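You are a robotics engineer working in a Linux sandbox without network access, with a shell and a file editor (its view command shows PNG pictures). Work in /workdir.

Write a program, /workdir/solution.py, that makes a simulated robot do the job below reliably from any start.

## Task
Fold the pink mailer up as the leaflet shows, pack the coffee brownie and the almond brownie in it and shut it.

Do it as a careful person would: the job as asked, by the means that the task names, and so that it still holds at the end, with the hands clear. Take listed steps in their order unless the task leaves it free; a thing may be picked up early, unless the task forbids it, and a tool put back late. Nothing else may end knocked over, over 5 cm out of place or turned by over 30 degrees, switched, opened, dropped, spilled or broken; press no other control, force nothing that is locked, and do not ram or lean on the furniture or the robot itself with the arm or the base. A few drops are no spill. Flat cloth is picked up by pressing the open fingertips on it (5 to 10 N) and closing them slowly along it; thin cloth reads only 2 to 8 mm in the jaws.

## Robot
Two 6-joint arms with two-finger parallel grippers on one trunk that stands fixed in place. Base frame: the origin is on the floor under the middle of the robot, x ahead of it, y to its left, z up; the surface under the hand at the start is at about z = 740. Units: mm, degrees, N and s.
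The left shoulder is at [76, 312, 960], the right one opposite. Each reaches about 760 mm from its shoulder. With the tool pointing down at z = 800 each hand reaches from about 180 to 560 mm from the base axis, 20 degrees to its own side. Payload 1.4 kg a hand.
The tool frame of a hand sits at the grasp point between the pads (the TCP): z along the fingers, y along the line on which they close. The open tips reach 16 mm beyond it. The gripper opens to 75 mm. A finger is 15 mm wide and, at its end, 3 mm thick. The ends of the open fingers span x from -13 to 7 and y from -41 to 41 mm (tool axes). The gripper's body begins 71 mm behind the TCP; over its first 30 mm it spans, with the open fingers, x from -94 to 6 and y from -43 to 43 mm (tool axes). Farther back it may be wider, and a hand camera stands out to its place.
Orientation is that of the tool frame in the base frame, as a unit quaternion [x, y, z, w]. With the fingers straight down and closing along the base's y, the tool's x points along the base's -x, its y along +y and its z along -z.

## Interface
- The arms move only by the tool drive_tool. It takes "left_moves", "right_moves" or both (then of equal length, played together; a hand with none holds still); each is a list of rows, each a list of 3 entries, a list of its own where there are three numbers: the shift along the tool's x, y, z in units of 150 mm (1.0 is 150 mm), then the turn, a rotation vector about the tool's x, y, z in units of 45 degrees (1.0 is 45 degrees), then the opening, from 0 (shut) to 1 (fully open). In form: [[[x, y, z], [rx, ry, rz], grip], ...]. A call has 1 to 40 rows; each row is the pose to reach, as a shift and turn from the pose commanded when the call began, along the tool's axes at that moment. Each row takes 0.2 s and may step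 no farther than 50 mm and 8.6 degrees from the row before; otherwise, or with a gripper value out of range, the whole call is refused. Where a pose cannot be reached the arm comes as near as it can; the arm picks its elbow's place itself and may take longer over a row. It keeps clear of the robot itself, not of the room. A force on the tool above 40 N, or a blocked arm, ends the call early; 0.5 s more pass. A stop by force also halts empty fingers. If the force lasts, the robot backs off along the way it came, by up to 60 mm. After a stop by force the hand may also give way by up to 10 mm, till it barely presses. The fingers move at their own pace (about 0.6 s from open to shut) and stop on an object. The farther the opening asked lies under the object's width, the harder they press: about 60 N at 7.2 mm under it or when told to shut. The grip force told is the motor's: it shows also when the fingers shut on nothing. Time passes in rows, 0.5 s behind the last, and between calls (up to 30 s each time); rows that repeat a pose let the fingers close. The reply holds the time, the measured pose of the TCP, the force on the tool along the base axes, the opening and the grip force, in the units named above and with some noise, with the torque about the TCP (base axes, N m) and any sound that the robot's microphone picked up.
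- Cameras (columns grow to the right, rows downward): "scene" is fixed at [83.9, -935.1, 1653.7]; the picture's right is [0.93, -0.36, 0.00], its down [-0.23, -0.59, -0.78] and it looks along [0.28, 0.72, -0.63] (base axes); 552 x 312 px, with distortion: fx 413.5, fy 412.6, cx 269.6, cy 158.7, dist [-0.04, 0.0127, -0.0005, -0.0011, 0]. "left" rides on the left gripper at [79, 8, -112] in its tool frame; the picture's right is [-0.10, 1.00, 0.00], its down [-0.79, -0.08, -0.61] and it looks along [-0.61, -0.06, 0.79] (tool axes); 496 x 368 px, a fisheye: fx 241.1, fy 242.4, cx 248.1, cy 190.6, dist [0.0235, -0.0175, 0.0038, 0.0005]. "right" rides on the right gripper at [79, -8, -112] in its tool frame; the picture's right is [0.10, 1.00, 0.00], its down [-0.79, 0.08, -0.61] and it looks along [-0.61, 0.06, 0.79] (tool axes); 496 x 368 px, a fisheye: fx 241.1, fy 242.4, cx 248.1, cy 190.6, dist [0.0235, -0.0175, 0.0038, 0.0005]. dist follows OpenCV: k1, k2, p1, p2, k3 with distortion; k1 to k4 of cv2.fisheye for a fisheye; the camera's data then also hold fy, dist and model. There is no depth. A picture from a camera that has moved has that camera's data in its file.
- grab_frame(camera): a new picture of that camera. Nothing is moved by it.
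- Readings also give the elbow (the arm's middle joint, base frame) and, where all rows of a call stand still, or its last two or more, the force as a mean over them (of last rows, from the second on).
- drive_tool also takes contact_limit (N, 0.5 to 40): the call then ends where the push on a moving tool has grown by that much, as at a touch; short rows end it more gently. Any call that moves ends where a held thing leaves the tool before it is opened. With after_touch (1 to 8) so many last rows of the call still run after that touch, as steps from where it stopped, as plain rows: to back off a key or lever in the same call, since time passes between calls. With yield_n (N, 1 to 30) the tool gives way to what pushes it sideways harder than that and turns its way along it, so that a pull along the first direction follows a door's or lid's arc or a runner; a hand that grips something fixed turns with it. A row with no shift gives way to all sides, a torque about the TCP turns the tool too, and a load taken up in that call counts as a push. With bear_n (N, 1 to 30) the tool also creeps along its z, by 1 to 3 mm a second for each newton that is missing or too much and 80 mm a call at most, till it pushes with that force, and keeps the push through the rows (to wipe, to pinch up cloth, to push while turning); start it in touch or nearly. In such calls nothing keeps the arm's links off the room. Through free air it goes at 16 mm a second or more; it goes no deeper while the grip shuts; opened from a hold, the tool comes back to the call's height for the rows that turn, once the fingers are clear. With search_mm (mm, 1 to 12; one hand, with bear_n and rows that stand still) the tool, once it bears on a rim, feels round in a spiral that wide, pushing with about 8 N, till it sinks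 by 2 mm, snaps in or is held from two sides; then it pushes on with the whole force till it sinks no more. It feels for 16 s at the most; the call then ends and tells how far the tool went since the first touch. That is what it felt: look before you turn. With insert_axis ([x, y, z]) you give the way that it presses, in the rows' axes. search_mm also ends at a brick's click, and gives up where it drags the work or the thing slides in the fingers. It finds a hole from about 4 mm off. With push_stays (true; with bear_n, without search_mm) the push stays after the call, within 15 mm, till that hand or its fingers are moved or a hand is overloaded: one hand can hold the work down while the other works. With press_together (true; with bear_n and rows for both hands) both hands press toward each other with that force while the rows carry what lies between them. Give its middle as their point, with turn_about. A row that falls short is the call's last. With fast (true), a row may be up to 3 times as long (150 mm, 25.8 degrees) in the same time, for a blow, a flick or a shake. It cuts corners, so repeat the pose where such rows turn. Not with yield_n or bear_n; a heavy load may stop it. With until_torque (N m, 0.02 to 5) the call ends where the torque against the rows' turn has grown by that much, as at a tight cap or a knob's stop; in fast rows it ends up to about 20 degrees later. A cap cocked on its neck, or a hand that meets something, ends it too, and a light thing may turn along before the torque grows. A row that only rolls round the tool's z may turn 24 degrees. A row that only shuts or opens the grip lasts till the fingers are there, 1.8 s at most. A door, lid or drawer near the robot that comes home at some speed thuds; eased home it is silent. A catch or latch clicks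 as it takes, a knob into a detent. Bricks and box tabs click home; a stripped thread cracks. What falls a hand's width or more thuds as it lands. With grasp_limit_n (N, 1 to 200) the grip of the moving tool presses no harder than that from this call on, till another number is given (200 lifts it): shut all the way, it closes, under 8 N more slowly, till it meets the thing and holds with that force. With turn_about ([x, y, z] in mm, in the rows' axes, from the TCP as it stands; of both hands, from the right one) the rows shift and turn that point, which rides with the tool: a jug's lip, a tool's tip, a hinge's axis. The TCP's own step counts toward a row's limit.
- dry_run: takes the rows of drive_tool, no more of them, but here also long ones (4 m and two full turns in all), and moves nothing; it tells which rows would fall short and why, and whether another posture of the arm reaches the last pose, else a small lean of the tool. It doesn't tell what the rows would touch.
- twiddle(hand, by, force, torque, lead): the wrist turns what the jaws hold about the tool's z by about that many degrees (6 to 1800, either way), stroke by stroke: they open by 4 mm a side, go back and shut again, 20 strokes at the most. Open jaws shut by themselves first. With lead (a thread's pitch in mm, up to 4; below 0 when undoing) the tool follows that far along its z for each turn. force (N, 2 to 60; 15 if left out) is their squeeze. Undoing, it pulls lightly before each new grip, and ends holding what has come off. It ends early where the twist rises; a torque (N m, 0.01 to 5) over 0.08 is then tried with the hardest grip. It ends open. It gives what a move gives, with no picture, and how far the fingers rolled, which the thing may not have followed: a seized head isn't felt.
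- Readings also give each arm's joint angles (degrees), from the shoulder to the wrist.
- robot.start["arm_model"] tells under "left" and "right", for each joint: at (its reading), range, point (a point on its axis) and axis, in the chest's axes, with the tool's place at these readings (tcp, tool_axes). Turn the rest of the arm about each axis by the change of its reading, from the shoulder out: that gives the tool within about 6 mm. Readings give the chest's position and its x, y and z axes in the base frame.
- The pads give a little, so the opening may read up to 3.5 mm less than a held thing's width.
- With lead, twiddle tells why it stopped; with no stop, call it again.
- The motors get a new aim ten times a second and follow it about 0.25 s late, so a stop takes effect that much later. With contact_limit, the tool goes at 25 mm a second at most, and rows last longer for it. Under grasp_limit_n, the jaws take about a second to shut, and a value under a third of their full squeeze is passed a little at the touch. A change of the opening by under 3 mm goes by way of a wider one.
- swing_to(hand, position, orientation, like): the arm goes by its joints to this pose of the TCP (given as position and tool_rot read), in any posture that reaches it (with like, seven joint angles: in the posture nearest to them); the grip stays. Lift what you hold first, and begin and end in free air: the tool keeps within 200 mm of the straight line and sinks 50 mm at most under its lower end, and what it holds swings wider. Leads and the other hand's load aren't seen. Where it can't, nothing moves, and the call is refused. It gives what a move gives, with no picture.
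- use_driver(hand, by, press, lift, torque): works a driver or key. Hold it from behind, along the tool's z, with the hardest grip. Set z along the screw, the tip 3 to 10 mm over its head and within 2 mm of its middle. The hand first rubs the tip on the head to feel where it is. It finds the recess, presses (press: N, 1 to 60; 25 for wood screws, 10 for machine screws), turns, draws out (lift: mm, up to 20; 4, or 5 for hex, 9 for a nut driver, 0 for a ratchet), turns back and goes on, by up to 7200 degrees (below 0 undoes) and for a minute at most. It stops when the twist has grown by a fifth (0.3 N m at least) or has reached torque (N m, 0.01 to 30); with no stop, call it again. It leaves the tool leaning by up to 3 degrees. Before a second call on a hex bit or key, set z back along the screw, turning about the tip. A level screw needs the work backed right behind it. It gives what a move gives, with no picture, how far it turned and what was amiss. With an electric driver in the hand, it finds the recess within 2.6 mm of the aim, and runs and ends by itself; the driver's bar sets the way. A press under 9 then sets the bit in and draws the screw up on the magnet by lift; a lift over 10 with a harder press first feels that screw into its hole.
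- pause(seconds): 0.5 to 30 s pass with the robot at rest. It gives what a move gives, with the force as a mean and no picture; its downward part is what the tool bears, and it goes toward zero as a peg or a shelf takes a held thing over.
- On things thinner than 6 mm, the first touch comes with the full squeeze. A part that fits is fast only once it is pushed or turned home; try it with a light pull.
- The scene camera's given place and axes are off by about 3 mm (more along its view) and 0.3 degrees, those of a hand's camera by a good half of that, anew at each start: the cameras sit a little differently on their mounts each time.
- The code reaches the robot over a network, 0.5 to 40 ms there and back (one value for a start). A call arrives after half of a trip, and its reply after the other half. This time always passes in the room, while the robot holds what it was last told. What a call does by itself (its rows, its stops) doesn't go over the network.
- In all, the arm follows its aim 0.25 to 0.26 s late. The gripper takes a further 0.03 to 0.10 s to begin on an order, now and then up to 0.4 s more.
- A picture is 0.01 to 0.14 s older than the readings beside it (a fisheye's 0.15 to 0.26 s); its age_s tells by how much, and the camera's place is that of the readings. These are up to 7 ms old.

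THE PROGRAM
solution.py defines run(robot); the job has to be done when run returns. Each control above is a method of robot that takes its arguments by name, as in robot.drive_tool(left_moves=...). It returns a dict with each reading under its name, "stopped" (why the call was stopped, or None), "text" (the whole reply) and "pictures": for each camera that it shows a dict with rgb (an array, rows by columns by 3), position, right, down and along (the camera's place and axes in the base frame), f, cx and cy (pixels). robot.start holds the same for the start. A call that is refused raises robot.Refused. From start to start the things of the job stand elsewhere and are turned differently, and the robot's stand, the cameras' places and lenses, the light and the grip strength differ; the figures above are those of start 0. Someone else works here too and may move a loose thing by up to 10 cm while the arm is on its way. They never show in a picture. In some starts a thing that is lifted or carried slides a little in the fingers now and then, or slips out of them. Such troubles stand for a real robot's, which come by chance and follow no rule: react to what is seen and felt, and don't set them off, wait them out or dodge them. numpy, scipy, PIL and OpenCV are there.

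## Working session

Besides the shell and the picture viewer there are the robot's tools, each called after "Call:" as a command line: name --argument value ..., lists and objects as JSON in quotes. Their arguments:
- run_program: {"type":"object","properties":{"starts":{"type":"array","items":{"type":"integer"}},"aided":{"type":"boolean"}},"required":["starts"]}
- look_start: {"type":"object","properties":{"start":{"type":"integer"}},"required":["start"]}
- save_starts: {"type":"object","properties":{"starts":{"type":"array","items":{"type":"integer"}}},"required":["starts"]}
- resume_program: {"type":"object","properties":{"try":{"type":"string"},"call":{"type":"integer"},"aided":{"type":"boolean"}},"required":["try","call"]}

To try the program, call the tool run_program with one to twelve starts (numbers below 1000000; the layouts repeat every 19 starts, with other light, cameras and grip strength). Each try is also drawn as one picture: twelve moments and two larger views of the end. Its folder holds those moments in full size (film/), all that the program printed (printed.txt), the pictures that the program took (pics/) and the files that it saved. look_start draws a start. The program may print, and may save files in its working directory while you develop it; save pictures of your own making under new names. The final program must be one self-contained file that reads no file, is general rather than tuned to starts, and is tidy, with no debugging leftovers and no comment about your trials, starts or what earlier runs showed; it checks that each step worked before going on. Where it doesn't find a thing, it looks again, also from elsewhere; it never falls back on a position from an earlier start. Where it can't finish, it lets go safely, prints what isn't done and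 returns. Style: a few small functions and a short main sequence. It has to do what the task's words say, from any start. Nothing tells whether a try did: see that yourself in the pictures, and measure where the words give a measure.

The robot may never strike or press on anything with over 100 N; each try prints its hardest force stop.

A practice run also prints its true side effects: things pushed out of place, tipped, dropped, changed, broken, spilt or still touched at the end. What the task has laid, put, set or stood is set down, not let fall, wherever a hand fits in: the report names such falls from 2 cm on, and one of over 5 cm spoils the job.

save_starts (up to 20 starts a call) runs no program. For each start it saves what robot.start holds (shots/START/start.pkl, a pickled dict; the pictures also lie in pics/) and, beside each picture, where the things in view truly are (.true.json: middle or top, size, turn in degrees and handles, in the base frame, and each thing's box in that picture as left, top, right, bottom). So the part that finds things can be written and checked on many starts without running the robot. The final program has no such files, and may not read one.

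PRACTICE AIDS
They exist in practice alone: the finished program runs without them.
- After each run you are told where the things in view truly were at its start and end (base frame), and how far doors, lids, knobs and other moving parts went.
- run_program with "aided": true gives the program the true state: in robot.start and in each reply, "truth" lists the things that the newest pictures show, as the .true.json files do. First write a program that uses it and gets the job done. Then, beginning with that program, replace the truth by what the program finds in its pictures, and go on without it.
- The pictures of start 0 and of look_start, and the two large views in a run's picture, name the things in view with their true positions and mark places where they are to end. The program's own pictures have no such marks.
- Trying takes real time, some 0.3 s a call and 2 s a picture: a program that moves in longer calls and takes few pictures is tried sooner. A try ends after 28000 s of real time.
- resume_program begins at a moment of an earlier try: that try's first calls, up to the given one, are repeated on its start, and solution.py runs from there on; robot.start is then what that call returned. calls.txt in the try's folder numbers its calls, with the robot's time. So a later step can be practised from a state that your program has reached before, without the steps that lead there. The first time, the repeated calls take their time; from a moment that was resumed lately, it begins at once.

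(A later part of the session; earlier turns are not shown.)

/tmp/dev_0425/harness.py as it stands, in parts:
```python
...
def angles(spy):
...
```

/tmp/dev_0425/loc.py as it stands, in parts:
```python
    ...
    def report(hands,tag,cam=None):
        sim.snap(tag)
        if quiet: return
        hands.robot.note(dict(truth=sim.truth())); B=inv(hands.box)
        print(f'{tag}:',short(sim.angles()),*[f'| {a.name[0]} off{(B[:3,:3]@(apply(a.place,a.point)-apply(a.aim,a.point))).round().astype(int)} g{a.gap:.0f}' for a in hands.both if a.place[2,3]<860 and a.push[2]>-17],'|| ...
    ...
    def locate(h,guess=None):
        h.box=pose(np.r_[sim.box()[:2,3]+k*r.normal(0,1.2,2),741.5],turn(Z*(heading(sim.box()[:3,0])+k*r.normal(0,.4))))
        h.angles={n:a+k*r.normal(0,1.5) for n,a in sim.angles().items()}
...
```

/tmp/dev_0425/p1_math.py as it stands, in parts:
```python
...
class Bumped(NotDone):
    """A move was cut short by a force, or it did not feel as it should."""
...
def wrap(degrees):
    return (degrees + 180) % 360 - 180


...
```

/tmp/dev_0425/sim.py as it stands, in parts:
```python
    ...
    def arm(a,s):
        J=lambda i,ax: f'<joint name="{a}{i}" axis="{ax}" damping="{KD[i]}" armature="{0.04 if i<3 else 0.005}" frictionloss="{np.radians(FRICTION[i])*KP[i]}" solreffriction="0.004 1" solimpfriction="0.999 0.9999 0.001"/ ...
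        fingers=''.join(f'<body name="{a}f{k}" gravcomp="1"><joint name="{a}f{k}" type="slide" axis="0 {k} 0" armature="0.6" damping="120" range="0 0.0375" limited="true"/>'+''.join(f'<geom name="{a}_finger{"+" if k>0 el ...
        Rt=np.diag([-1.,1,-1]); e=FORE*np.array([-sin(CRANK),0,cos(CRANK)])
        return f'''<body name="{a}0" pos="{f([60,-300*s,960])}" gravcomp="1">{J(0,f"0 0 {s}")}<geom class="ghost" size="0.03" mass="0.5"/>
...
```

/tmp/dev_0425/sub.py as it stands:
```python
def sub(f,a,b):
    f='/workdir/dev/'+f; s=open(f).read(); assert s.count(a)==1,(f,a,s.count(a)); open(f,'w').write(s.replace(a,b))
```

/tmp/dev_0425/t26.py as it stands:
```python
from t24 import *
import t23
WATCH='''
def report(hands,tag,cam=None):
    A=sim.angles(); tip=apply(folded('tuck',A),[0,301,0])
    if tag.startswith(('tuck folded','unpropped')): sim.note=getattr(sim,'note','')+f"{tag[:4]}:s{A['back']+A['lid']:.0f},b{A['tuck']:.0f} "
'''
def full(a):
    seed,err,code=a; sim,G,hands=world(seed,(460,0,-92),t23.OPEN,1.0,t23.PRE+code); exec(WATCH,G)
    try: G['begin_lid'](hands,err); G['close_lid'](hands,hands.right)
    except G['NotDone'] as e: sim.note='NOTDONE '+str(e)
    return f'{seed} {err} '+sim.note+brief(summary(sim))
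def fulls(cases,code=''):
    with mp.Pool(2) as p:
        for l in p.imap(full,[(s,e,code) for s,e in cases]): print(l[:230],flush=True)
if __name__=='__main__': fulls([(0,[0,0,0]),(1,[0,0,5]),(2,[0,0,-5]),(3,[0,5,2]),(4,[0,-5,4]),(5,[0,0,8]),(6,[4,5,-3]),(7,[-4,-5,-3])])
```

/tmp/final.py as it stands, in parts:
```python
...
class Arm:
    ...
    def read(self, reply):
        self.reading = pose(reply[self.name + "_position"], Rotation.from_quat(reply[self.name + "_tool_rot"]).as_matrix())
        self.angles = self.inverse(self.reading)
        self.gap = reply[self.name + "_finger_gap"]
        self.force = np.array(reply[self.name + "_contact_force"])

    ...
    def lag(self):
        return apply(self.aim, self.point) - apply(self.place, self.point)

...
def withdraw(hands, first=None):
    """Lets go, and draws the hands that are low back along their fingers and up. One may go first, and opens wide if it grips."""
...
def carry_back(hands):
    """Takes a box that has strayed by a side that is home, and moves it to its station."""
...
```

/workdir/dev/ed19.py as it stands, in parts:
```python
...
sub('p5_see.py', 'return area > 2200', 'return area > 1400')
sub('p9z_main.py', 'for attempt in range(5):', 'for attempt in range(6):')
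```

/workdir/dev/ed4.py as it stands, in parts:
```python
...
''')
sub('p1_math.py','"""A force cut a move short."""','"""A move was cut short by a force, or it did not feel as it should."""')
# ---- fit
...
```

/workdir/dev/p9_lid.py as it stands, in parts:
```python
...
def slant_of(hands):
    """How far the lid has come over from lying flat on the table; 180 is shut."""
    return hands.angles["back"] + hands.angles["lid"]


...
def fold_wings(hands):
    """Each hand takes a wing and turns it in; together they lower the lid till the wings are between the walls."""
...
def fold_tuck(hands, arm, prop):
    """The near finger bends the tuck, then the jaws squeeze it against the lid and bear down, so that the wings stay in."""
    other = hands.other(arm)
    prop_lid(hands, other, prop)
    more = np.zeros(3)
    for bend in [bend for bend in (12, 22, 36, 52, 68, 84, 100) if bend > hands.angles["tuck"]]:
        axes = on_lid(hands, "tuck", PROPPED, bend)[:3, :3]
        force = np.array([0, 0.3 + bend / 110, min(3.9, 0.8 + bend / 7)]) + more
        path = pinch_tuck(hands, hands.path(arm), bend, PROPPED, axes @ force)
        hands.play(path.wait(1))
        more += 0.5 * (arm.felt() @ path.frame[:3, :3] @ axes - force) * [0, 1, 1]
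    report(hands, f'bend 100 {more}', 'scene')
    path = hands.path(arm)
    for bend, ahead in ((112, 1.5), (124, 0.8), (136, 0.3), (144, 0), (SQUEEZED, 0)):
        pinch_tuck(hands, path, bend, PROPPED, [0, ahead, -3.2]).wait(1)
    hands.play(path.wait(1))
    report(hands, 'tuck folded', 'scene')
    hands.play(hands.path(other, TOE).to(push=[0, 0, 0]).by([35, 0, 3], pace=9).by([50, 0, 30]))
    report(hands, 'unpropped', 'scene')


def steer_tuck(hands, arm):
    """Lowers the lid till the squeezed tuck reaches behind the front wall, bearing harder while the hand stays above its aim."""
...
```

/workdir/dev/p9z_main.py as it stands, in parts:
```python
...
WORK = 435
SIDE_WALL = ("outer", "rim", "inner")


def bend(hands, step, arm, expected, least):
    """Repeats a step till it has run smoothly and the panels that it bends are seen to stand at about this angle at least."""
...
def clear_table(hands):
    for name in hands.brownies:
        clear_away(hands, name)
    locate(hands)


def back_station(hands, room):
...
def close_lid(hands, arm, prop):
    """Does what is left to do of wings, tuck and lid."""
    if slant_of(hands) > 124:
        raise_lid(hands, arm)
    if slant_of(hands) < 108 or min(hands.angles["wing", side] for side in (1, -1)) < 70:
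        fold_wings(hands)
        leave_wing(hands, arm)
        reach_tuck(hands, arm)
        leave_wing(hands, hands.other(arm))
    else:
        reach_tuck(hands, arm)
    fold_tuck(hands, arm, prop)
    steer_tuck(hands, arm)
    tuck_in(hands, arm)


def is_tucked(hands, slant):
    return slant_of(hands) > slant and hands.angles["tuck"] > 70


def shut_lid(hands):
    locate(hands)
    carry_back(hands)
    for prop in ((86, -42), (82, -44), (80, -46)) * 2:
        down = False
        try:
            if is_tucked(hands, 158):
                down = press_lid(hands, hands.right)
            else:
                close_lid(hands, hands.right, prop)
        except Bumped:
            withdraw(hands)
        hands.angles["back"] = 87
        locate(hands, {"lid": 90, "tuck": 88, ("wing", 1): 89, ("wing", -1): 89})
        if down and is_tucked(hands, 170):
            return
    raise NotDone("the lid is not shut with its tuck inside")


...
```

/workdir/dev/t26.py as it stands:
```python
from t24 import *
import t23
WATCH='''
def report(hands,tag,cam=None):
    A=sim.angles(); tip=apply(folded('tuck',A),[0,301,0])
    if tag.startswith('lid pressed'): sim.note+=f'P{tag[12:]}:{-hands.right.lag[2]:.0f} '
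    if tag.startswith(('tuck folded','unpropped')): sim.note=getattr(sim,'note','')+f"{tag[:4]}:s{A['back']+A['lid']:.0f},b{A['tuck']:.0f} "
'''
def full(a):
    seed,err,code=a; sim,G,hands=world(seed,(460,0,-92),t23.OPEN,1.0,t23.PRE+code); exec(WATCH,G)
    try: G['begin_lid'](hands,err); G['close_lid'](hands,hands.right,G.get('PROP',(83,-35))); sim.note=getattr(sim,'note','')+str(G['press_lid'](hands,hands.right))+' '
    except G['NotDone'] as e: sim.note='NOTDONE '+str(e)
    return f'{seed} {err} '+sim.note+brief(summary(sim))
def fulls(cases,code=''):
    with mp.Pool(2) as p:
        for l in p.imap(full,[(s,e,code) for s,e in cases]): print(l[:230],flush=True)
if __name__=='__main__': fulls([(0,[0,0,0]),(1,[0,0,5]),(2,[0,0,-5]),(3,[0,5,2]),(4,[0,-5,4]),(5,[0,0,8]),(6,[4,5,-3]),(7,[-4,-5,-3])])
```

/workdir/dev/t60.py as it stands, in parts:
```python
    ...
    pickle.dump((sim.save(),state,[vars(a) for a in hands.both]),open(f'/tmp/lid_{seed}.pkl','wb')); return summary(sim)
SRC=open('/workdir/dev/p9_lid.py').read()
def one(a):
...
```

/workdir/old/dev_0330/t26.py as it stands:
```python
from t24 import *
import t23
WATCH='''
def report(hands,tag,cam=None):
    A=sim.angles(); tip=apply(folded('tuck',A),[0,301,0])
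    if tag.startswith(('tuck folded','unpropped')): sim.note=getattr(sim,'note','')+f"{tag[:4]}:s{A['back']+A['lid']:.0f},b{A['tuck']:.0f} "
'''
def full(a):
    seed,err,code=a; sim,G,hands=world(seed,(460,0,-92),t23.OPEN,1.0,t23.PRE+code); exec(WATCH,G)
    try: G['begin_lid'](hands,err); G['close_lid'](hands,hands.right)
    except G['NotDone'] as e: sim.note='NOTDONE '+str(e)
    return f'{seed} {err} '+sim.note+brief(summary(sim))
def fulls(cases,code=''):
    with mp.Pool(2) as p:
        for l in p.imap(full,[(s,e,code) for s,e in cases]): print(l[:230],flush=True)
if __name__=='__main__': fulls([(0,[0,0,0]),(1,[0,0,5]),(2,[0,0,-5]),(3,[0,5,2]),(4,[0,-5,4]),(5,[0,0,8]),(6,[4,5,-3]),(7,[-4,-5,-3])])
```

```bash
cd /workdir/dev; python3 - <<'E'
from sub import sub
import re
sub('p9z_main.py','''    if slant_of(hands) < 108 or min(hands.angles["wing", side] for side in (1, -1)) < 70:
        fold_wings(hands)''','''    if slant_of(hands) < 118 or min(hands.angles["wing", side] for side in (1, -1)) < 70:
        carry_back(hands)
        fold_wings(hands)''')
sub('p9z_main.py','''    locate(hands)
    carry_back(hands)
    for prop in''','''    locate(hands)
    for prop in''')
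sub('p9z_main.py','''        down = False
''','''        down, expected = False, SHUT
''')
sub('p9z_main.py','''            withdraw(hands)
        hands.angles["back"] = 87
        locate(hands, {"lid": 90, "tuck": 88, ("wing", 1): 89, ("wing", -1): 89})
''','''            withdraw(hands)
            expected = SHUT if is_tucked(hands, 158) else AJAR
        hands.angles["back"] = 87
        locate(hands, expected)
''')
sub('p9z_main.py','''SIDE_WALL = ("outer", "rim", "inner")
''','''SIDE_WALL = ("outer", "rim", "inner")
SHUT = {"lid": 90, "tuck": 88, ("wing", 1): 89, ("wing", -1): 89}
AJAR = {"lid": 25, "tuck": 60, ("wing", 1): 50, ("wing", -1): 50}
''')
sub('p9_lid.py','''    report(hands, 'unpropped', 'scene')
''','''    report(hands, 'unpropped', 'scene')
    if arm.lag[2] < -13:
        raise Bumped("the lid has come up again")
''')
s=open('p1_math.py').read(); print(re.findall(r'def wrap.*?\n\n\n',s,re.S)); open('p1_math.py','w').write(re.sub(r'def wrap.*?\n\n\n','',s,count=1,flags=re.S))
E
grep -n "wrap(" p*.py t23.py t24.py harness.py loc.py | head -5
cd ../runs; grep -h "unpropped" 05[467]_start*/log.txt | grep "| r" | cut -c1-170 | head -20; cd ../dev; sed -n '/^def close_lid/,$p' p9z_main.py; python3 chain.py 0 1; python3 final.py
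```

```text
['def wrap(degrees):\n    return (degrees + 180) % 360 - 180\n\n\n']
#586 unpropped:  | l tip(-171,-34,99) off(-2,7,5) F(1,-1,-1) g0 | r tip(11,0,113) off(1,0,2) F(0,0,-4) g24
#540 unpropped:  | l tip(-164,-36,93) off(0,4,-2) F(-1,-1,1) g0 | r tip(14,-8,97) off(5,-9,-14) F(0,0,0) g25
#479 unpropped:  | l tip(-168,-34,94) off(0,1,0) F(0,0,0) g0 | r tip(10,3,113) off(0,2,1) F(0,0,-3) g23
#478 unpropped:  | l tip(-163,-24,95) off(-1,8,2) F(0,-1,0) g0 | r tip(10,1,114) off(1,0,3) F(0,0,-4) g24
#483 unpropped:  | l tip(-163,-32,93) off(1,9,0) F(-2,-2,2) g0 | r tip(9,17,123) off(-1,16,11) F(0,-1,-5) g24
#504 unpropped:  | l tip(-166,-41,97) off(0,10,5) F(1,-2,-1) g0 | r tip(10,-5,110) off(2,-4,-3) F(0,0,-3) g24
#597 unpropped:  | l tip(-164,-46,95) off(4,13,4) F(-4,-2,2) g0 | r tip(12,-8,109) off(3,-8,-4) F(0,1,-3) g25
def close_lid(hands, arm, prop):
    """Does what is left to do of wings, tuck and lid."""
    if slant_of(hands) > 124:
        raise_lid(hands, arm)
    if slant_of(hands) < 118 or min(hands.angles["wing", side] for side in (1, -1)) < 70:
        carry_back(hands)
        fold_wings(hands)
        leave_wing(hands, arm)
        reach_tuck(hands, arm)
        leave_wing(hands, hands.other(arm))
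    else:
        reach_tuck(hands, arm)
    fold_tuck(hands, arm, prop)
    steer_tuck(hands, arm)
    tuck_in(hands, arm)


def is_tucked(hands, slant):
    return slant_of(hands) > slant and hands.angles["tuck"] > 70


def shut_lid(hands):
    locate(hands)
    for prop in ((86, -42), (82, -44), (80, -46)) * 2:
        down, expected = False, SHUT
        try:
            if is_tucked(hands, 158):
                down = press_lid(hands, hands.right)
            else:
                close_lid(hands, hands.right, prop)
        except Bumped:
            withdraw(hands)
            expected = SHUT if is_tucked(hands, 158) else AJAR
        hands.angles["back"] = 87
        locate(hands, expected)
        if down and is_tucked(hands, 170):
            return
    raise NotDone("the lid is not shut with its tuck inside")


STEPS = (calibrate, clear_table, begin_back, raise_back, raise_front, turn_ears, raise_sides, pack_both, shut_lid)


def run(robot):
    hands = Hands(robot)
    try:
        for step in STEPS:
            step(hands)
    except Exception as trouble:
        print(f"Not done, from {step.__name__} on: {trouble}")
        with suppress(robot.Refused):
            withdraw(hands)
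0 F698 t744
   begin_back t67 limit=-7@push_back:14.15/21
   raise_back t31 limit=0@push_back:25.27/28
1 F770 t785
   raise_sides t129 limit=0@square_walls:12.35/36
1689 lines
```

```bash
cd /workdir/dev; cat > t64.py <<'E'
from t26 import *
fulls([(0,[0,0,0]),(3,[0,3,2])],'PROP=(86,-42)\n')
E
timeout 110 python3 t64.py
```

```text
multiprocessing.pool.RemoteTraceback: 
"""
Traceback (most recent call last):
  File "/workdir/dev/t26.py", line 11, in full
    try: G['begin_lid'](hands,err); G['close_lid'](hands,hands.right,G.get('PROP',(83,-35))); sim.note=getattr(sim,'note','')+str(G['press_lid'](hands,hands.right))+' '
                                    ~~~~~~~~~~~~~~^^^^^^^^^^^^^^^^^^^^^^^^^^^^^^^^^^^^^^^^^^
  File "prog", line 1684, in close_lid
  File "prog", line 1254, in carry_back
  File "prog", line 953, in at_station
  File "prog", line 949, in off_station
TypeError: 'NoneType' object is not subscriptable
"""

The above exception was the direct cause of the following exception:

Traceback (most recent call last):
  File "/workdir/dev/t64.py", line 2, in <module>
    fulls([(0,[0,0,0]),(3,[0,3,2])],'PROP=(86,-42)\n')
    ~~~~~^^^^^^^^^^^^^^^^^^^^^^^^^^^^^^^^^^^^^^^^^^^^^
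  File "/workdir/dev/t26.py", line 16, in fulls
    for l in p.imap(full,[(s,e,code) for s,e in cases]): print(l[:230],flush=True)
             ~~~~~~^^^^^^^^^^^^^^^^^^^^^^^^^^^^^^^^^^^^
TypeError: 'NoneType' object is not subscriptable
```

```bash
cd /workdir/dev; cat > t64.py <<'E'
from t26 import *
fulls([(0,[0,0,0]),(3,[0,3,2])],'PROP=(86,-42)\ndef carry_back(h): pass\n')
E
timeout 110 python3 t64.py; cd ../runs; grep -h -m1 "tuck folded" 05[46]_start*/log.txt | grep -o "r tip.*" | cut -c1-60 | awk '{print $3}' | tr '\n' ' '
```

```text
0 [0, 0, 0] tuck:s135,b144 unpr:s135,b144 True F=86 B=86 lid=93 tuck=86 | moved -1,5,0   t73 limit0 told23 | r_finger>Rwing:16 l_finger>Lwing:16 r_finger>tuck:7 l_finger>Lrim:9 r_finger>lid:18 r_finger>front:2
3 [0, 3, 2] tuck:s136,b137 unpr:s136,b137 True F=86 B=86 lid=90 tuck=88 | moved -1,19,2   t74 limit1 told24 | l_finger>Lwing:17 r_finger>Rwing:18 r_finger>tuck:9 l_finger>Lrim:10 r_finger>lid:16 r_finger>front:5
off(2,-1,1) off(5,-4,1) off(4,-3,1) off(2,-2,3) off(1,-7,3) off(3,-7,3) off(4,-15,2) off(2,-3,3) off(3,-3,2) off(5,-9,-12) off(8,-4,0) off(5,-7,1) off(2,-6,4) off(4,-6,0) off(4,-3,3) off(2,-4,2) off(4,-3,2) off(2,-3,2) off(1,-2,5) off(4,-3,3) 
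```

Call:
run_program --starts '[87,88,89,90,91,92,93,94,95,96]'

```text
start 87: the program ran to its end; ended at 1057 s after 472 calls; force stops 0; side effects: none; picture: runs/058_start87/film.png
truly, at the start (base frame, mm): pink mailer middle [362.0, -17.0, 741.0], turned -96.0 degrees; coffee brownie middle [528.0, 272.0, 750.0], turned 90.0 degrees; pink mailer inside top [366.0, -17.0, 743.0], turned -96.0 degrees; almond brownie middle [318.0, -287.0, 750.0], turned -1.0 degrees; pink mailer left front ear middle [283.0, 115.0, 741.0], turned to -0.0 degrees (shut 90.0, open 0.0); pink mailer left outer wall middle [375.0, 113.0, 741.0], turned to 0.0 degrees (shut 90.0, open 0.0); pink mailer left wall top middle [379.0, 147.0, 741.0], turned to 0.0 degrees (shut 90.0, open 0.0); pink mailer left inner wall middle [382.0, 181.0, 741.0], turned to 0.0 degrees (shut 90.0, open 0.0); pink mailer front wall middle [269.0, -7.0, 741.0], turned to 0.0 degrees (shut 90.0, open 0.0); pink mailer left back ear middle [465.0, 96.0, 741.0], turned to 0.0 degrees (shut 90.0, open 0.0); pink mailer right wall top middle [345.0, -181.0, 741.0], turned to 0.0 degrees (shut 90.0, open 0.0); pink mailer right front ear middle [258.0, -129.0, 741.0], turned to -0.0 degrees (shut 90.0, open 0.0); pink mailer right outer wall middle [348.0, -146.0, 741.0], turned to 0.0 degrees (shut 90.0, open 0.0); pink mailer right inner wall middle [341.0, -215.0, 741.0], turned to 0.0 degrees (shut 90.0, open 0.0); pink mailer back wall middle [454.0, -26.0, 741.0], turned to -0.0 degrees (shut 90.0, open 0.0); pink mailer right back ear middle [440.0, -148.0, 741.0], turned to 0.0 degrees (shut 90.0, open 0.0)
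truly, at the end (base frame, mm): pink mailer left wall top middle [443.0, 90.0, 805.0], turned to 89.4 degrees (shut 90.0, open 0.0); pink mailer right wall top middle [442.0, -101.0, 805.0], turned to 80.2 degrees (shut 90.0, open 0.0); pink mailer left front ear middle [406.0, 90.0, 774.0], turned to 89.5 degrees (shut 90.0, open 0.0); pink mailer left lid wing middle [446.0, 82.0, 779.0], turned to 89.0 degrees (shut 90.0, open 0.0); pink mailer left outer wall middle [443.0, 93.0, 773.0], turned to 89.5 degrees (shut 90.0, open 0.0); pink mailer left inner wall middle [443.0, 86.0, 774.0], turned to 90.0 degrees (shut 90.0, open 0.0); pink mailer right front ear middle [405.0, -100.0, 774.0], turned to 89.5 degrees (shut 90.0, open 0.0); pink mailer right lid wing middle [445.0, -93.0, 779.0], turned to 89.0 degrees (shut 90.0, open 0.0); pink mailer right outer wall middle [442.0, -104.0, 773.0], turned to 89.6 degrees (shut 90.0, open 0.0); pink mailer right inner wall middle [442.0, -97.0, 775.0], turned to 99.1 degrees (shut 90.0, open 0.0); pink mailer lid middle [446.0, -5.0, 802.0], turned to 94.0 degrees (shut 90.0, open 0.0); pink mailer tuck flap middle [387.0, -5.0, 772.0], turned to 88.9 degrees (shut 90.0, open 0.0); pink mailer front wall middle [378.0, -5.0, 773.0], turned to 84.5 degrees (shut 90.0, open 0.0); pink mailer back wall middle [505.0, -6.0, 773.0], turned to 88.2 degrees (shut 90.0, open 0.0); leaflet middle [801.0, -10.0, 873.0], turned -89.0 degrees
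truly, parts that move: pink mailer left front ear turns from 90 (shut) to 0 (open) degrees: -0 at the start, -5.7 to 167.6 on the way, 89.5 at the end; pink mailer left outer wall turns from 90 (shut) to 0 (open) degrees: 0 at the start, -0.1 to 90.6 on the way, 89.5 at the end; pink mailer left wall top turns from 90 (shut) to 0 (open) degrees: 0 at the start, -1.5 to 89.8 on the way, 89.4 at the end; pink mailer left inner wall turns from 90 (shut) to 0 (open) degrees: 0 at the start, 0 to 116.6 on the way, 90 at the end; pink mailer front wall turns from 90 (shut) to 0 (open) degrees: 0 at the start, 0 to 137.7 on the way, 84.5 at the end; pink mailer left back ear turns from 90 (shut) to 0 (open) degrees: 0 at the start, -1.3 to 161.5 on the way, 89.5 at the end; pink mailer right wall top turns from 90 (shut) to 0 (open) degrees: 0 at the start, -1.6 to 82.1 on the way, 80.2 at the end; pink mailer right front ear turns from 90 (shut) to 0 (open) degrees: -0 at the start, -5.7 to 172 on the way, 89.5 at the end

start 88: the program ran to its end; ended at 1171 s after 553 calls; force stops 2, the hardest at 40 N; side effects: none; picture: runs/058_start88/film.png
truly, at the start (base frame, mm): pink mailer middle [337.0, -119.0, 741.0], turned -9.0 degrees; coffee brownie middle [323.0, 410.0, 750.0], turned -45.0 degrees; pink mailer inside top [338.0, -115.0, 743.0], turned -9.0 degrees; almond brownie middle [318.0, -401.0, 750.0], turned 97.0 degrees; pink mailer front wall middle [323.0, -211.0, 741.0], turned to 0.0 degrees (shut 90.0, open 0.0); pink mailer right front ear middle [444.0, -229.0, 741.0], turned to -0.0 degrees (shut 90.0, open 0.0); pink mailer left front ear middle [202.0, -190.0, 741.0], turned to -0.0 degrees (shut 90.0, open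 0.0); pink mailer right outer wall middle [466.0, -140.0, 741.0], turned to 0.0 degrees (shut 90.0, open 0.0); pink mailer left outer wall middle [209.0, -99.0, 741.0], turned to 0.0 degrees (shut 90.0, open 0.0); pink mailer right wall top middle [500.0, -145.0, 741.0], turned to 0.0 degrees (shut 90.0, open 0.0); pink mailer left wall top middle [175.0, -93.0, 741.0], turned to 0.0 degrees (shut 90.0, open 0.0); pink mailer back wall middle [352.0, -27.0, 741.0], turned to -0.0 degrees (shut 90.0, open 0.0); pink mailer right inner wall middle [534.0, -151.0, 741.0], turned to 0.0 degrees (shut 90.0, open 0.0); pink mailer left inner wall middle [141.0, -88.0, 741.0], turned to 0.0 degrees (shut 90.0, open 0.0); pink mailer right back ear middle [473.0, -48.0, 741.0], turned to 0.0 degrees (shut 90.0, open 0.0); pink mailer left back ear middle [231.0, -9.0, 741.0], turned to 0.0 degrees (shut 90.0, open 0.0)
truly, at the end (base frame, mm): pink mailer right wall top middle [446.0, -91.0, 805.0], turned to 88.1 degrees (shut 90.0, open 0.0); pink mailer left wall top middle [461.0, 99.0, 804.0], turned to 92.9 degrees (shut 90.0, open 0.0); pink mailer left lid wing middle [462.0, 91.0, 779.0], turned to 89.0 degrees (shut 90.0, open 0.0); pink mailer right lid wing middle [448.0, -84.0, 779.0], turned to 87.9 degrees (shut 90.0, open 0.0); pink mailer left outer wall middle [461.0, 102.0, 773.0], turned to 89.6 degrees (shut 90.0, open 0.0); pink mailer right outer wall middle [446.0, -94.0, 773.0], turned to 89.6 degrees (shut 90.0, open 0.0); pink mailer right inner wall middle [446.0, -88.0, 774.0], turned to 92.3 degrees (shut 90.0, open 0.0); pink mailer left inner wall middle [461.0, 95.0, 773.0], turned to 86.4 degrees (shut 90.0, open 0.0); pink mailer lid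 middle [455.0, 4.0, 802.0], turned to 92.2 degrees (shut 90.0, open 0.0); pink mailer front wall middle [390.0, 9.0, 773.0], turned to 87.0 degrees (shut 90.0, open 0.0); pink mailer tuck flap middle [397.0, 8.0, 772.0], turned to 91.4 degrees (shut 90.0, open 0.0); pink mailer back wall middle [515.0, -1.0, 773.0], turned to 90.0 degrees (shut 90.0, open 0.0); leaflet middle [701.0, -41.0, 873.0], turned -86.0 degrees
truly, parts that move: pink mailer front wall turns from 90 (shut) to 0 (open) degrees: 0 at the start, 0 to 141.8 on the way, 87 at the end; pink mailer right front ear turns from 90 (shut) to 0 (open) degrees: -0 at the start, -14 to 172 on the way, 89.5 at the end; pink mailer left front ear turns from 90 (shut) to 0 (open) degrees: -0 at the start, -14 to 167.8 on the way, 89.5 at the end; pink mailer right outer wall turns from 90 (shut) to 0 (open) degrees: 0 at the start, -0.1 to 90.5 on the way, 89.6 at the end; pink mailer left outer wall turns from 90 (shut) to 0 (open) degrees: 0 at the start, -0.2 to 90.5 on the way, 89.6 at the end; pink mailer right wall top turns from 90 (shut) to 0 (open) degrees: 0 at the start, -0.9 to 90.8 on the way, 88.1 at the end; pink mailer left wall top turns from 90 (shut) to 0 (open) degrees: 0 at the start, -2.1 to 94.2 on the way, 92.9 at the end; pink mailer back wall turns from 90 (shut) to 0 (open) degrees: -0 at the start, -0 to 136 on the way, 90 at the end

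start 89: the program ran to its end; ended at 1138 s after 514 calls; force stops 0; side effects: none; picture: runs/058_start89/film.png
truly, at the start (base frame, mm): pink mailer middle [454.0, 100.0, 741.0], turned -154.0 degrees; coffee brownie middle [322.0, 466.0, 750.0], turned 129.0 degrees; pink mailer inside top [456.0, 96.0, 743.0], turned -154.0 degrees; almond brownie middle [392.0, -272.0, 750.0], turned -20.0 degrees; pink mailer front wall middle [413.0, 183.0, 741.0], turned to 0.0 degrees (shut 90.0, open 0.0); pink mailer right inner wall middle [275.0, 12.0, 741.0], turned to 0.0 degrees (shut 90.0, open 0.0); pink mailer left front ear middle [523.0, 236.0, 741.0], turned to -0.0 degrees (shut 90.0, open 0.0); pink mailer right wall top middle [306.0, 27.0, 741.0], turned to 0.0 degrees (shut 90.0, open 0.0); pink mailer right back ear middle [385.0, -37.0, 741.0], turned to 0.0 degrees (shut 90.0, open 0.0); pink mailer right front ear middle [304.0, 128.0, 741.0], turned to -0.0 degrees (shut 90.0, open 0.0); pink mailer right outer wall middle [337.0, 42.0, 741.0], turned to 0.0 degrees (shut 90.0, open 0.0); pink mailer right lid wing middle [437.0, -115.0, 741.0], turned to 0.0 degrees (shut 90.0, open 0.0); pink mailer left outer wall middle [571.0, 157.0, 741.0], turned to 0.0 degrees (shut 90.0, open 0.0); pink mailer left wall top middle [602.0, 173.0, 741.0], turned to 0.0 degrees (shut 90.0, open 0.0); pink mailer back wall middle [495.0, 16.0, 741.0], turned to -0.0 degrees (shut 90.0, open 0.0); pink mailer left inner wall middle [633.0, 188.0, 741.0], turned to 0.0 degrees (shut 90.0, open 0.0)
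truly, at the end (base frame, mm): pink mailer right wall top middle [443.0, -105.0, 805.0], turned to 83.0 degrees (shut 90.0, open 0.0); pink mailer left wall top middle [452.0, 85.0, 805.0], turned to 86.4 degrees (shut 90.0, open 0.0); pink mailer right lid wing middle [447.0, -98.0, 779.0], turned to 88.9 degrees (shut 90.0, open 0.0); pink mailer right outer wall middle [443.0, -109.0, 773.0], turned to 89.6 degrees (shut 90.0, open 0.0); pink mailer right front ear middle [406.0, -103.0, 774.0], turned to 89.5 degrees (shut 90.0, open 0.0); pink mailer right inner wall middle [443.0, -102.0, 774.0], turned to 96.4 degrees (shut 90.0, open 0.0); pink mailer left front ear middle [415.0, 87.0, 774.0], turned to 89.5 degrees (shut 90.0, open 0.0); pink mailer left lid wing middle [456.0, 77.0, 779.0], turned to 89.0 degrees (shut 90.0, open 0.0); pink mailer left outer wall middle [453.0, 88.0, 773.0], turned to 89.5 degrees (shut 90.0, open 0.0); pink mailer left inner wall middle [452.0, 81.0, 774.0], turned to 92.9 degrees (shut 90.0, open 0.0); pink mailer lid middle [451.0, -10.0, 802.0], turned to 94.2 degrees (shut 90.0, open 0.0); pink mailer tuck flap middle [392.0, -7.0, 772.0], turned to 87.9 degrees (shut 90.0, open 0.0); pink mailer front wall middle [383.0, -7.0, 773.0], turned to 84.4 degrees (shut 90.0, open 0.0); pink mailer back wall middle [510.0, -13.0, 773.0], turned to 88.0 degrees (shut 90.0, open 0.0); leaflet middle [814.0, 100.0, 873.0], turned -90.0 degrees
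truly, parts that move: pink mailer front wall turns from 90 (shut) to 0 (open) degrees: 0 at the start, 0 to 141 on the way, 84.4 at the end; pink mailer right inner wall turns from 90 (shut) to 0 (open) degrees: 0 at the start, 0 to 134 on the way, 96.4 at the end; pink mailer left front ear turns from 90 (shut) to 0 (open) degrees: -0 at the start, -12.5 to 172 on the way, 89.5 at the end; pink mailer right wall top turns from 90 (shut) to 0 (open) degrees: 0 at the start, -1.5 to 83.9 on the way, 83 at the end; pink mailer right back ear turns from 90 (shut) to 0 (open) degrees: 0 at the start, -0.7 to 171.9 on the way, 89.5 at the end; pink mailer right front ear turns from 90 (shut) to 0 (open) degrees: -0 at the start, -12.5 to 172 on the way, 89.5 at the end; pink mailer right outer wall turns from 90 (shut) to 0 (open) degrees: 0 at the start, -0.1 to 90.5 on the way, 89.6 at the end; pink mailer right lid wing turns from 90 (shut) to 0 (open) degrees: 0 at the start, -1.5 to 93.3 on the way, 88.9 at the end

start 90: the program ran to its end; ended at 1128 s after 535 calls; force stops 0; side effects: none; picture: runs/058_start90/film.png
truly, at the start (base frame, mm): pink mailer middle [475.0, 227.0, 741.0], turned 143.0 degrees; coffee brownie middle [445.0, 541.0, 750.0], turned 91.0 degrees; pink mailer inside top [473.0, 224.0, 743.0], turned 143.0 degrees; almond brownie middle [480.0, -241.0, 750.0], turned 124.0 degrees; pink mailer right inner wall middle [316.0, 348.0, 741.0], turned to 0.0 degrees (shut 90.0, open 0.0); pink mailer right wall top middle [344.0, 327.0, 741.0], turned to 0.0 degrees (shut 90.0, open 0.0); pink mailer right outer wall middle [371.0, 306.0, 741.0], turned to 0.0 degrees (shut 90.0, open 0.0); pink mailer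 right front ear middle [433.0, 374.0, 741.0], turned to -0.0 degrees (shut 90.0, open 0.0); pink mailer right back ear middle [322.0, 228.0, 741.0], turned to 0.0 degrees (shut 90.0, open 0.0); pink mailer right lid wing middle [275.0, 146.0, 741.0], turned to 0.0 degrees (shut 90.0, open 0.0); pink mailer front wall middle [531.0, 301.0, 741.0], turned to 0.0 degrees (shut 90.0, open 0.0); pink mailer back wall middle [419.0, 153.0, 741.0], turned to -0.0 degrees (shut 90.0, open 0.0); pink mailer lid middle [363.0, 80.0, 741.0], turned to 0.0 degrees (shut 90.0, open 0.0); pink mailer left outer wall middle [579.0, 149.0, 741.0], turned to 0.0 degrees (shut 90.0, open 0.0); pink mailer left front ear middle [628.0, 226.0, 741.0], turned to -0.0 degrees (shut 90.0, open 0.0); pink mailer left back ear middle [517.0, 80.0, 741.0], turned to 0.0 degrees (shut 90.0, open 0.0)
truly, at the end (base frame, mm): pink mailer left wall top middle [448.0, 82.0, 805.0], turned to 89.2 degrees (shut 90.0, open 0.0); pink mailer right wall top middle [437.0, -109.0, 805.0], turned to 85.6 degrees (shut 90.0, open 0.0); pink mailer left front ear middle [411.0, 84.0, 774.0], turned to 89.5 degrees (shut 90.0, open 0.0); pink mailer left lid wing middle [450.0, 74.0, 779.0], turned to 89.0 degrees (shut 90.0, open 0.0); pink mailer left outer wall middle [448.0, 85.0, 773.0], turned to 89.5 degrees (shut 90.0, open 0.0); pink mailer left inner wall middle [448.0, 78.0, 774.0], turned to 90.2 degrees (shut 90.0, open 0.0); pink mailer right lid wing middle [440.0, -101.0, 779.0], turned to 89.0 degrees (shut 90.0, open 0.0); pink mailer right outer wall middle [437.0, -112.0, 773.0], turned to 89.6 degrees (shut 90.0, open 0.0); pink mailer right inner wall middle [437.0, -105.0, 774.0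], turned to 93.8 degrees (shut 90.0, open 0.0); pink mailer lid middle [445.0, -14.0, 802.0], turned to 93.2 degrees (shut 90.0, open 0.0); pink mailer tuck flap middle [386.0, -10.0, 772.0], turned to 87.8 degrees (shut 90.0, open 0.0); pink mailer front wall middle [378.0, -10.0, 773.0], turned to 84.5 degrees (shut 90.0, open 0.0); pink mailer back wall middle [504.0, -17.0, 773.0], turned to 89.0 degrees (shut 90.0, open 0.0)
truly, parts that move: pink mailer right inner wall turns from 90 (shut) to 0 (open) degrees: 0 at the start, 0 to 110.5 on the way, 93.8 at the end; pink mailer right wall top turns from 90 (shut) to 0 (open) degrees: 0 at the start, -1.5 to 85.9 on the way, 85.6 at the end; pink mailer right outer wall turns from 90 (shut) to 0 (open) degrees: 0 at the start, -0.1 to 90.4 on the way, 89.6 at the end; pink mailer right front ear turns from 90 (shut) to 0 (open) degrees: -0 at the start, -10.9 to 172 on the way, 89.5 at the end; pink mailer right back ear turns from 90 (shut) to 0 (open) degrees: 0 at the start, -2.7 to 167.2 on the way, 89.5 at the end; pink mailer right lid wing turns from 90 (shut) to 0 (open) degrees: 0 at the start, 0 to 91.3 on the way, 89 at the end; pink mailer front wall turns from 90 (shut) to 0 (open) degrees: 0 at the start, 0 to 140.3 on the way, 84.5 at the end; pink mailer back wall turns from 90 (shut) to 0 (open) degrees: -0 at the start, -0.1 to 136.9 on the way, 89 at the end

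start 91: the program ran to its end; ended at 1053 s after 478 calls; force stops 0; side effects: none; picture: runs/058_start91/film.png
truly, at the start (base frame, mm): pink mailer middle [359.0, 0.0, 741.0], turned -55.0 degrees; coffee brownie middle [364.0, 326.0, 750.0], turned -106.0 degrees; pink mailer inside top [362.0, 2.0, 743.0], turned -55.0 degrees; almond brownie middle [550.0, -306.0, 750.0], turned -7.0 degrees; pink mailer left outer wall middle [284.0, 106.0, 741.0], turned to 0.0 degrees (shut 90.0, open 0.0); pink mailer left wall top middle [264.0, 135.0, 741.0], turned to 0.0 degrees (shut 90.0, open 0.0); pink mailer left front ear middle [214.0, 47.0, 741.0], turned to -0.0 degrees (shut 90.0, open 0.0); pink mailer left inner wall middle [245.0, 163.0, 741.0], turned to 0.0 degrees (shut 90.0, open 0.0); pink mailer left back ear middle [364.0, 153.0, 741.0], turned to 0.0 degrees (shut 90.0, open 0.0); pink mailer front wall middle [283.0, -54.0, 741.0], turned to 0.0 degrees (shut 90.0, open 0.0); pink mailer back wall middle [435.0, 53.0, 741.0], turned to -0.0 degrees (shut 90.0, open 0.0); pink mailer left lid wing middle [447.0, 197.0, 741.0], turned to 0.0 degrees (shut 90.0, open 0.0); pink mailer lid middle [510.0, 106.0, 741.0], turned to -0.0 degrees (shut 90.0, open 0.0); pink mailer right front ear middle [354.0, -153.0, 741.0], turned to -0.0 degrees (shut 90.0, open 0.0); pink mailer right outer wall middle [434.0, -107.0, 741.0], turned to 0.0 degrees (shut 90.0, open 0.0); pink mailer right back ear middle [504.0, -48.0, 741.0], turned to 0.0 degrees (shut 90.0, open 0.0)
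truly, at the end (base frame, mm): pink mailer left wall top middle [454.0, 79.0, 805.0], turned to 85.5 degrees (shut 90.0, open 0.0); pink mailer right wall top middle [443.0, -111.0, 805.0], turned to 81.0 degrees (shut 90.0, open 0.0); pink mailer left front ear middle [417.0, 82.0, 774.0], turned to 89.5 degrees (shut 90.0, open 0.0); pink mailer left lid wing middle [459.0, 71.0, 779.0], turned to 89.0 degrees (shut 90.0, open 0.0); pink mailer right lid wing middle [448.0, -103.0, 779.0], turned to 89.0 degrees (shut 90.0, open 0.0); pink mailer left outer wall middle [455.0, 83.0, 773.0], turned to 89.5 degrees (shut 90.0, open 0.0); pink mailer right front ear middle [406.0, -108.0, 774.0], turned to 89.5 degrees (shut 90.0, open 0.0); pink mailer right outer wall middle [443.0, -114.0, 773.0], turned to 89.6 degrees (shut 90.0, open 0.0); pink mailer left inner wall middle [454.0, 76.0, 774.0], turned to 93.8 degrees (shut 90.0, open 0.0); pink mailer right inner wall middle [444.0, -107.0, 775.0], turned to 98.3 degrees (shut 90.0, open 0.0); pink mailer lid middle [454.0, -16.0, 802.0], turned to 95.0 degrees (shut 90.0, open 0.0); pink mailer tuck flap middle [395.0, -12.0, 772.0], turned to 89.0 degrees (shut 90.0, open 0.0); pink mailer front wall middle [384.0, -12.0, 773.0], turned to 84.2 degrees (shut 90.0, open 0.0); pink mailer back wall middle [512.0, -19.0, 773.0], turned to 87.2 degrees (shut 90.0, open 0.0); leaflet middle [797.0, -48.0, 873.0], turned -93.0 degrees
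truly, parts that move: pink mailer left outer wall turns from 90 (shut) to 0 (open) degrees: 0 at the start, -0.1 to 90.9 on the way, 89.5 at the end; pink mailer left wall top turns from 90 (shut) to 0 (open) degrees: 0 at the start, -1.7 to 85.9 on the way, 85.5 at the end; pink mailer left front ear turns from 90 (shut) to 0 (open) degrees: -0 at the start, -9.6 to 172 on the way, 89.5 at the end; pink mailer left inner wall turns from 90 (shut) to 0 (open) degrees: 0 at the start, 0 to 120.4 on the way, 93.8 at the end; pink mailer left back ear turns from 90 (shut) to 0 (open) degrees: 0 at the start, -1.3 to 166.4 on the way, 89.5 at the end; pink mailer front wall turns from 90 (shut) to 0 (open) degrees: 0 at the start, 0 to 139.7 on the way, 84.2 at the end; pink mailer back wall turns from 90 (shut) to 0 (open) degrees: -0 at the start, -0 to 136.1 on the way, 87.2 at the end; pink mailer left lid wing turns from 90 (shut) to 0 (open) degrees: 0 at the start, 0 to 92.5 on the way, 89 at the end

start 92: the program ran to its end; ended at 1400 s after 648 calls; force stops 3, the hardest at 40 N; side effects: none; picture: runs/058_start92/film.png
truly, at the start (base frame, mm): pink mailer middle [463.0, 158.0, 741.0], turned -84.0 degrees; coffee brownie middle [456.0, 499.0, 750.0], turned 53.0 degrees; pink mailer inside top [467.0, 158.0, 743.0], turned -84.0 degrees; almond brownie middle [698.0, -103.0, 750.0], turned 130.0 degrees; pink mailer left inner wall middle [443.0, 356.0, 741.0], turned to 0.0 degrees (shut 90.0, open 0.0); pink mailer left wall top middle [447.0, 322.0, 741.0], turned to 0.0 degrees (shut 90.0, open 0.0); pink mailer left front ear middle [360.0, 270.0, 741.0], turned to -0.0 degrees (shut 90.0, open 0.0); pink mailer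 left outer wall middle [450.0, 287.0, 741.0], turned to 0.0 degrees (shut 90.0, open 0.0); pink mailer right inner wall middle [483.0, -40.0, 741.0], turned to 0.0 degrees (shut 90.0, open 0.0)
truly, at the end (base frame, mm): pink mailer middle [442.0, -7.0, 741.0], turned -86.0 degrees; coffee brownie middle [456.0, 499.0, 750.0], turned 53.0 degrees; pink mailer inside top [446.0, -7.0, 743.0], turned -86.0 degrees; almond brownie middle [392.0, -454.0, 750.0], turned -179.0 degrees; pink mailer left lid wing middle [541.0, 111.0, 856.0], turned to -0.9 degrees (shut 90.0, open 0.0); pink mailer right lid wing middle [556.0, -110.0, 857.0], turned to 0.7 degrees (shut 90.0, open 0.0); pink mailer right inner wall middle [452.0, -160.0, 787.0], turned to 75.1 degrees (shut 90.0, open 0.0); pink mailer right front ear middle [406.0, -104.0, 778.0], turned to 90.6 degrees (shut 90.0, open 0.0); pink mailer left front ear middle [392.0, 89.0, 778.0], turned to 80.9 degrees (shut 90.0, open 0.0); pink mailer left back ear middle [482.0, 96.0, 780.0], turned to 79.2 degrees (shut 90.0, open 0.0); pink mailer right back ear middle [495.0, -98.0, 780.0], turned to 90.6 degrees (shut 90.0, open 0.0); pink mailer right wall top middle [453.0, -169.0, 756.0], turned to 26.4 degrees (shut 90.0, open 0.0); pink mailer left inner wall middle [428.0, 189.0, 754.0], turned to 23.9 degrees (shut 90.0, open 0.0); pink mailer tuck flap middle [581.0, 3.0, 937.0], turned to -0.0 degrees (shut 90.0, open 0.0); pink mailer right outer wall middle [451.0, -136.0, 748.0], turned to 11.7 degrees (shut 90.0, open 0.0); pink mailer left wall top middle [430.0, 158.0, 742.0], turned to 0.1 degrees (shut 90.0, open 0.0)
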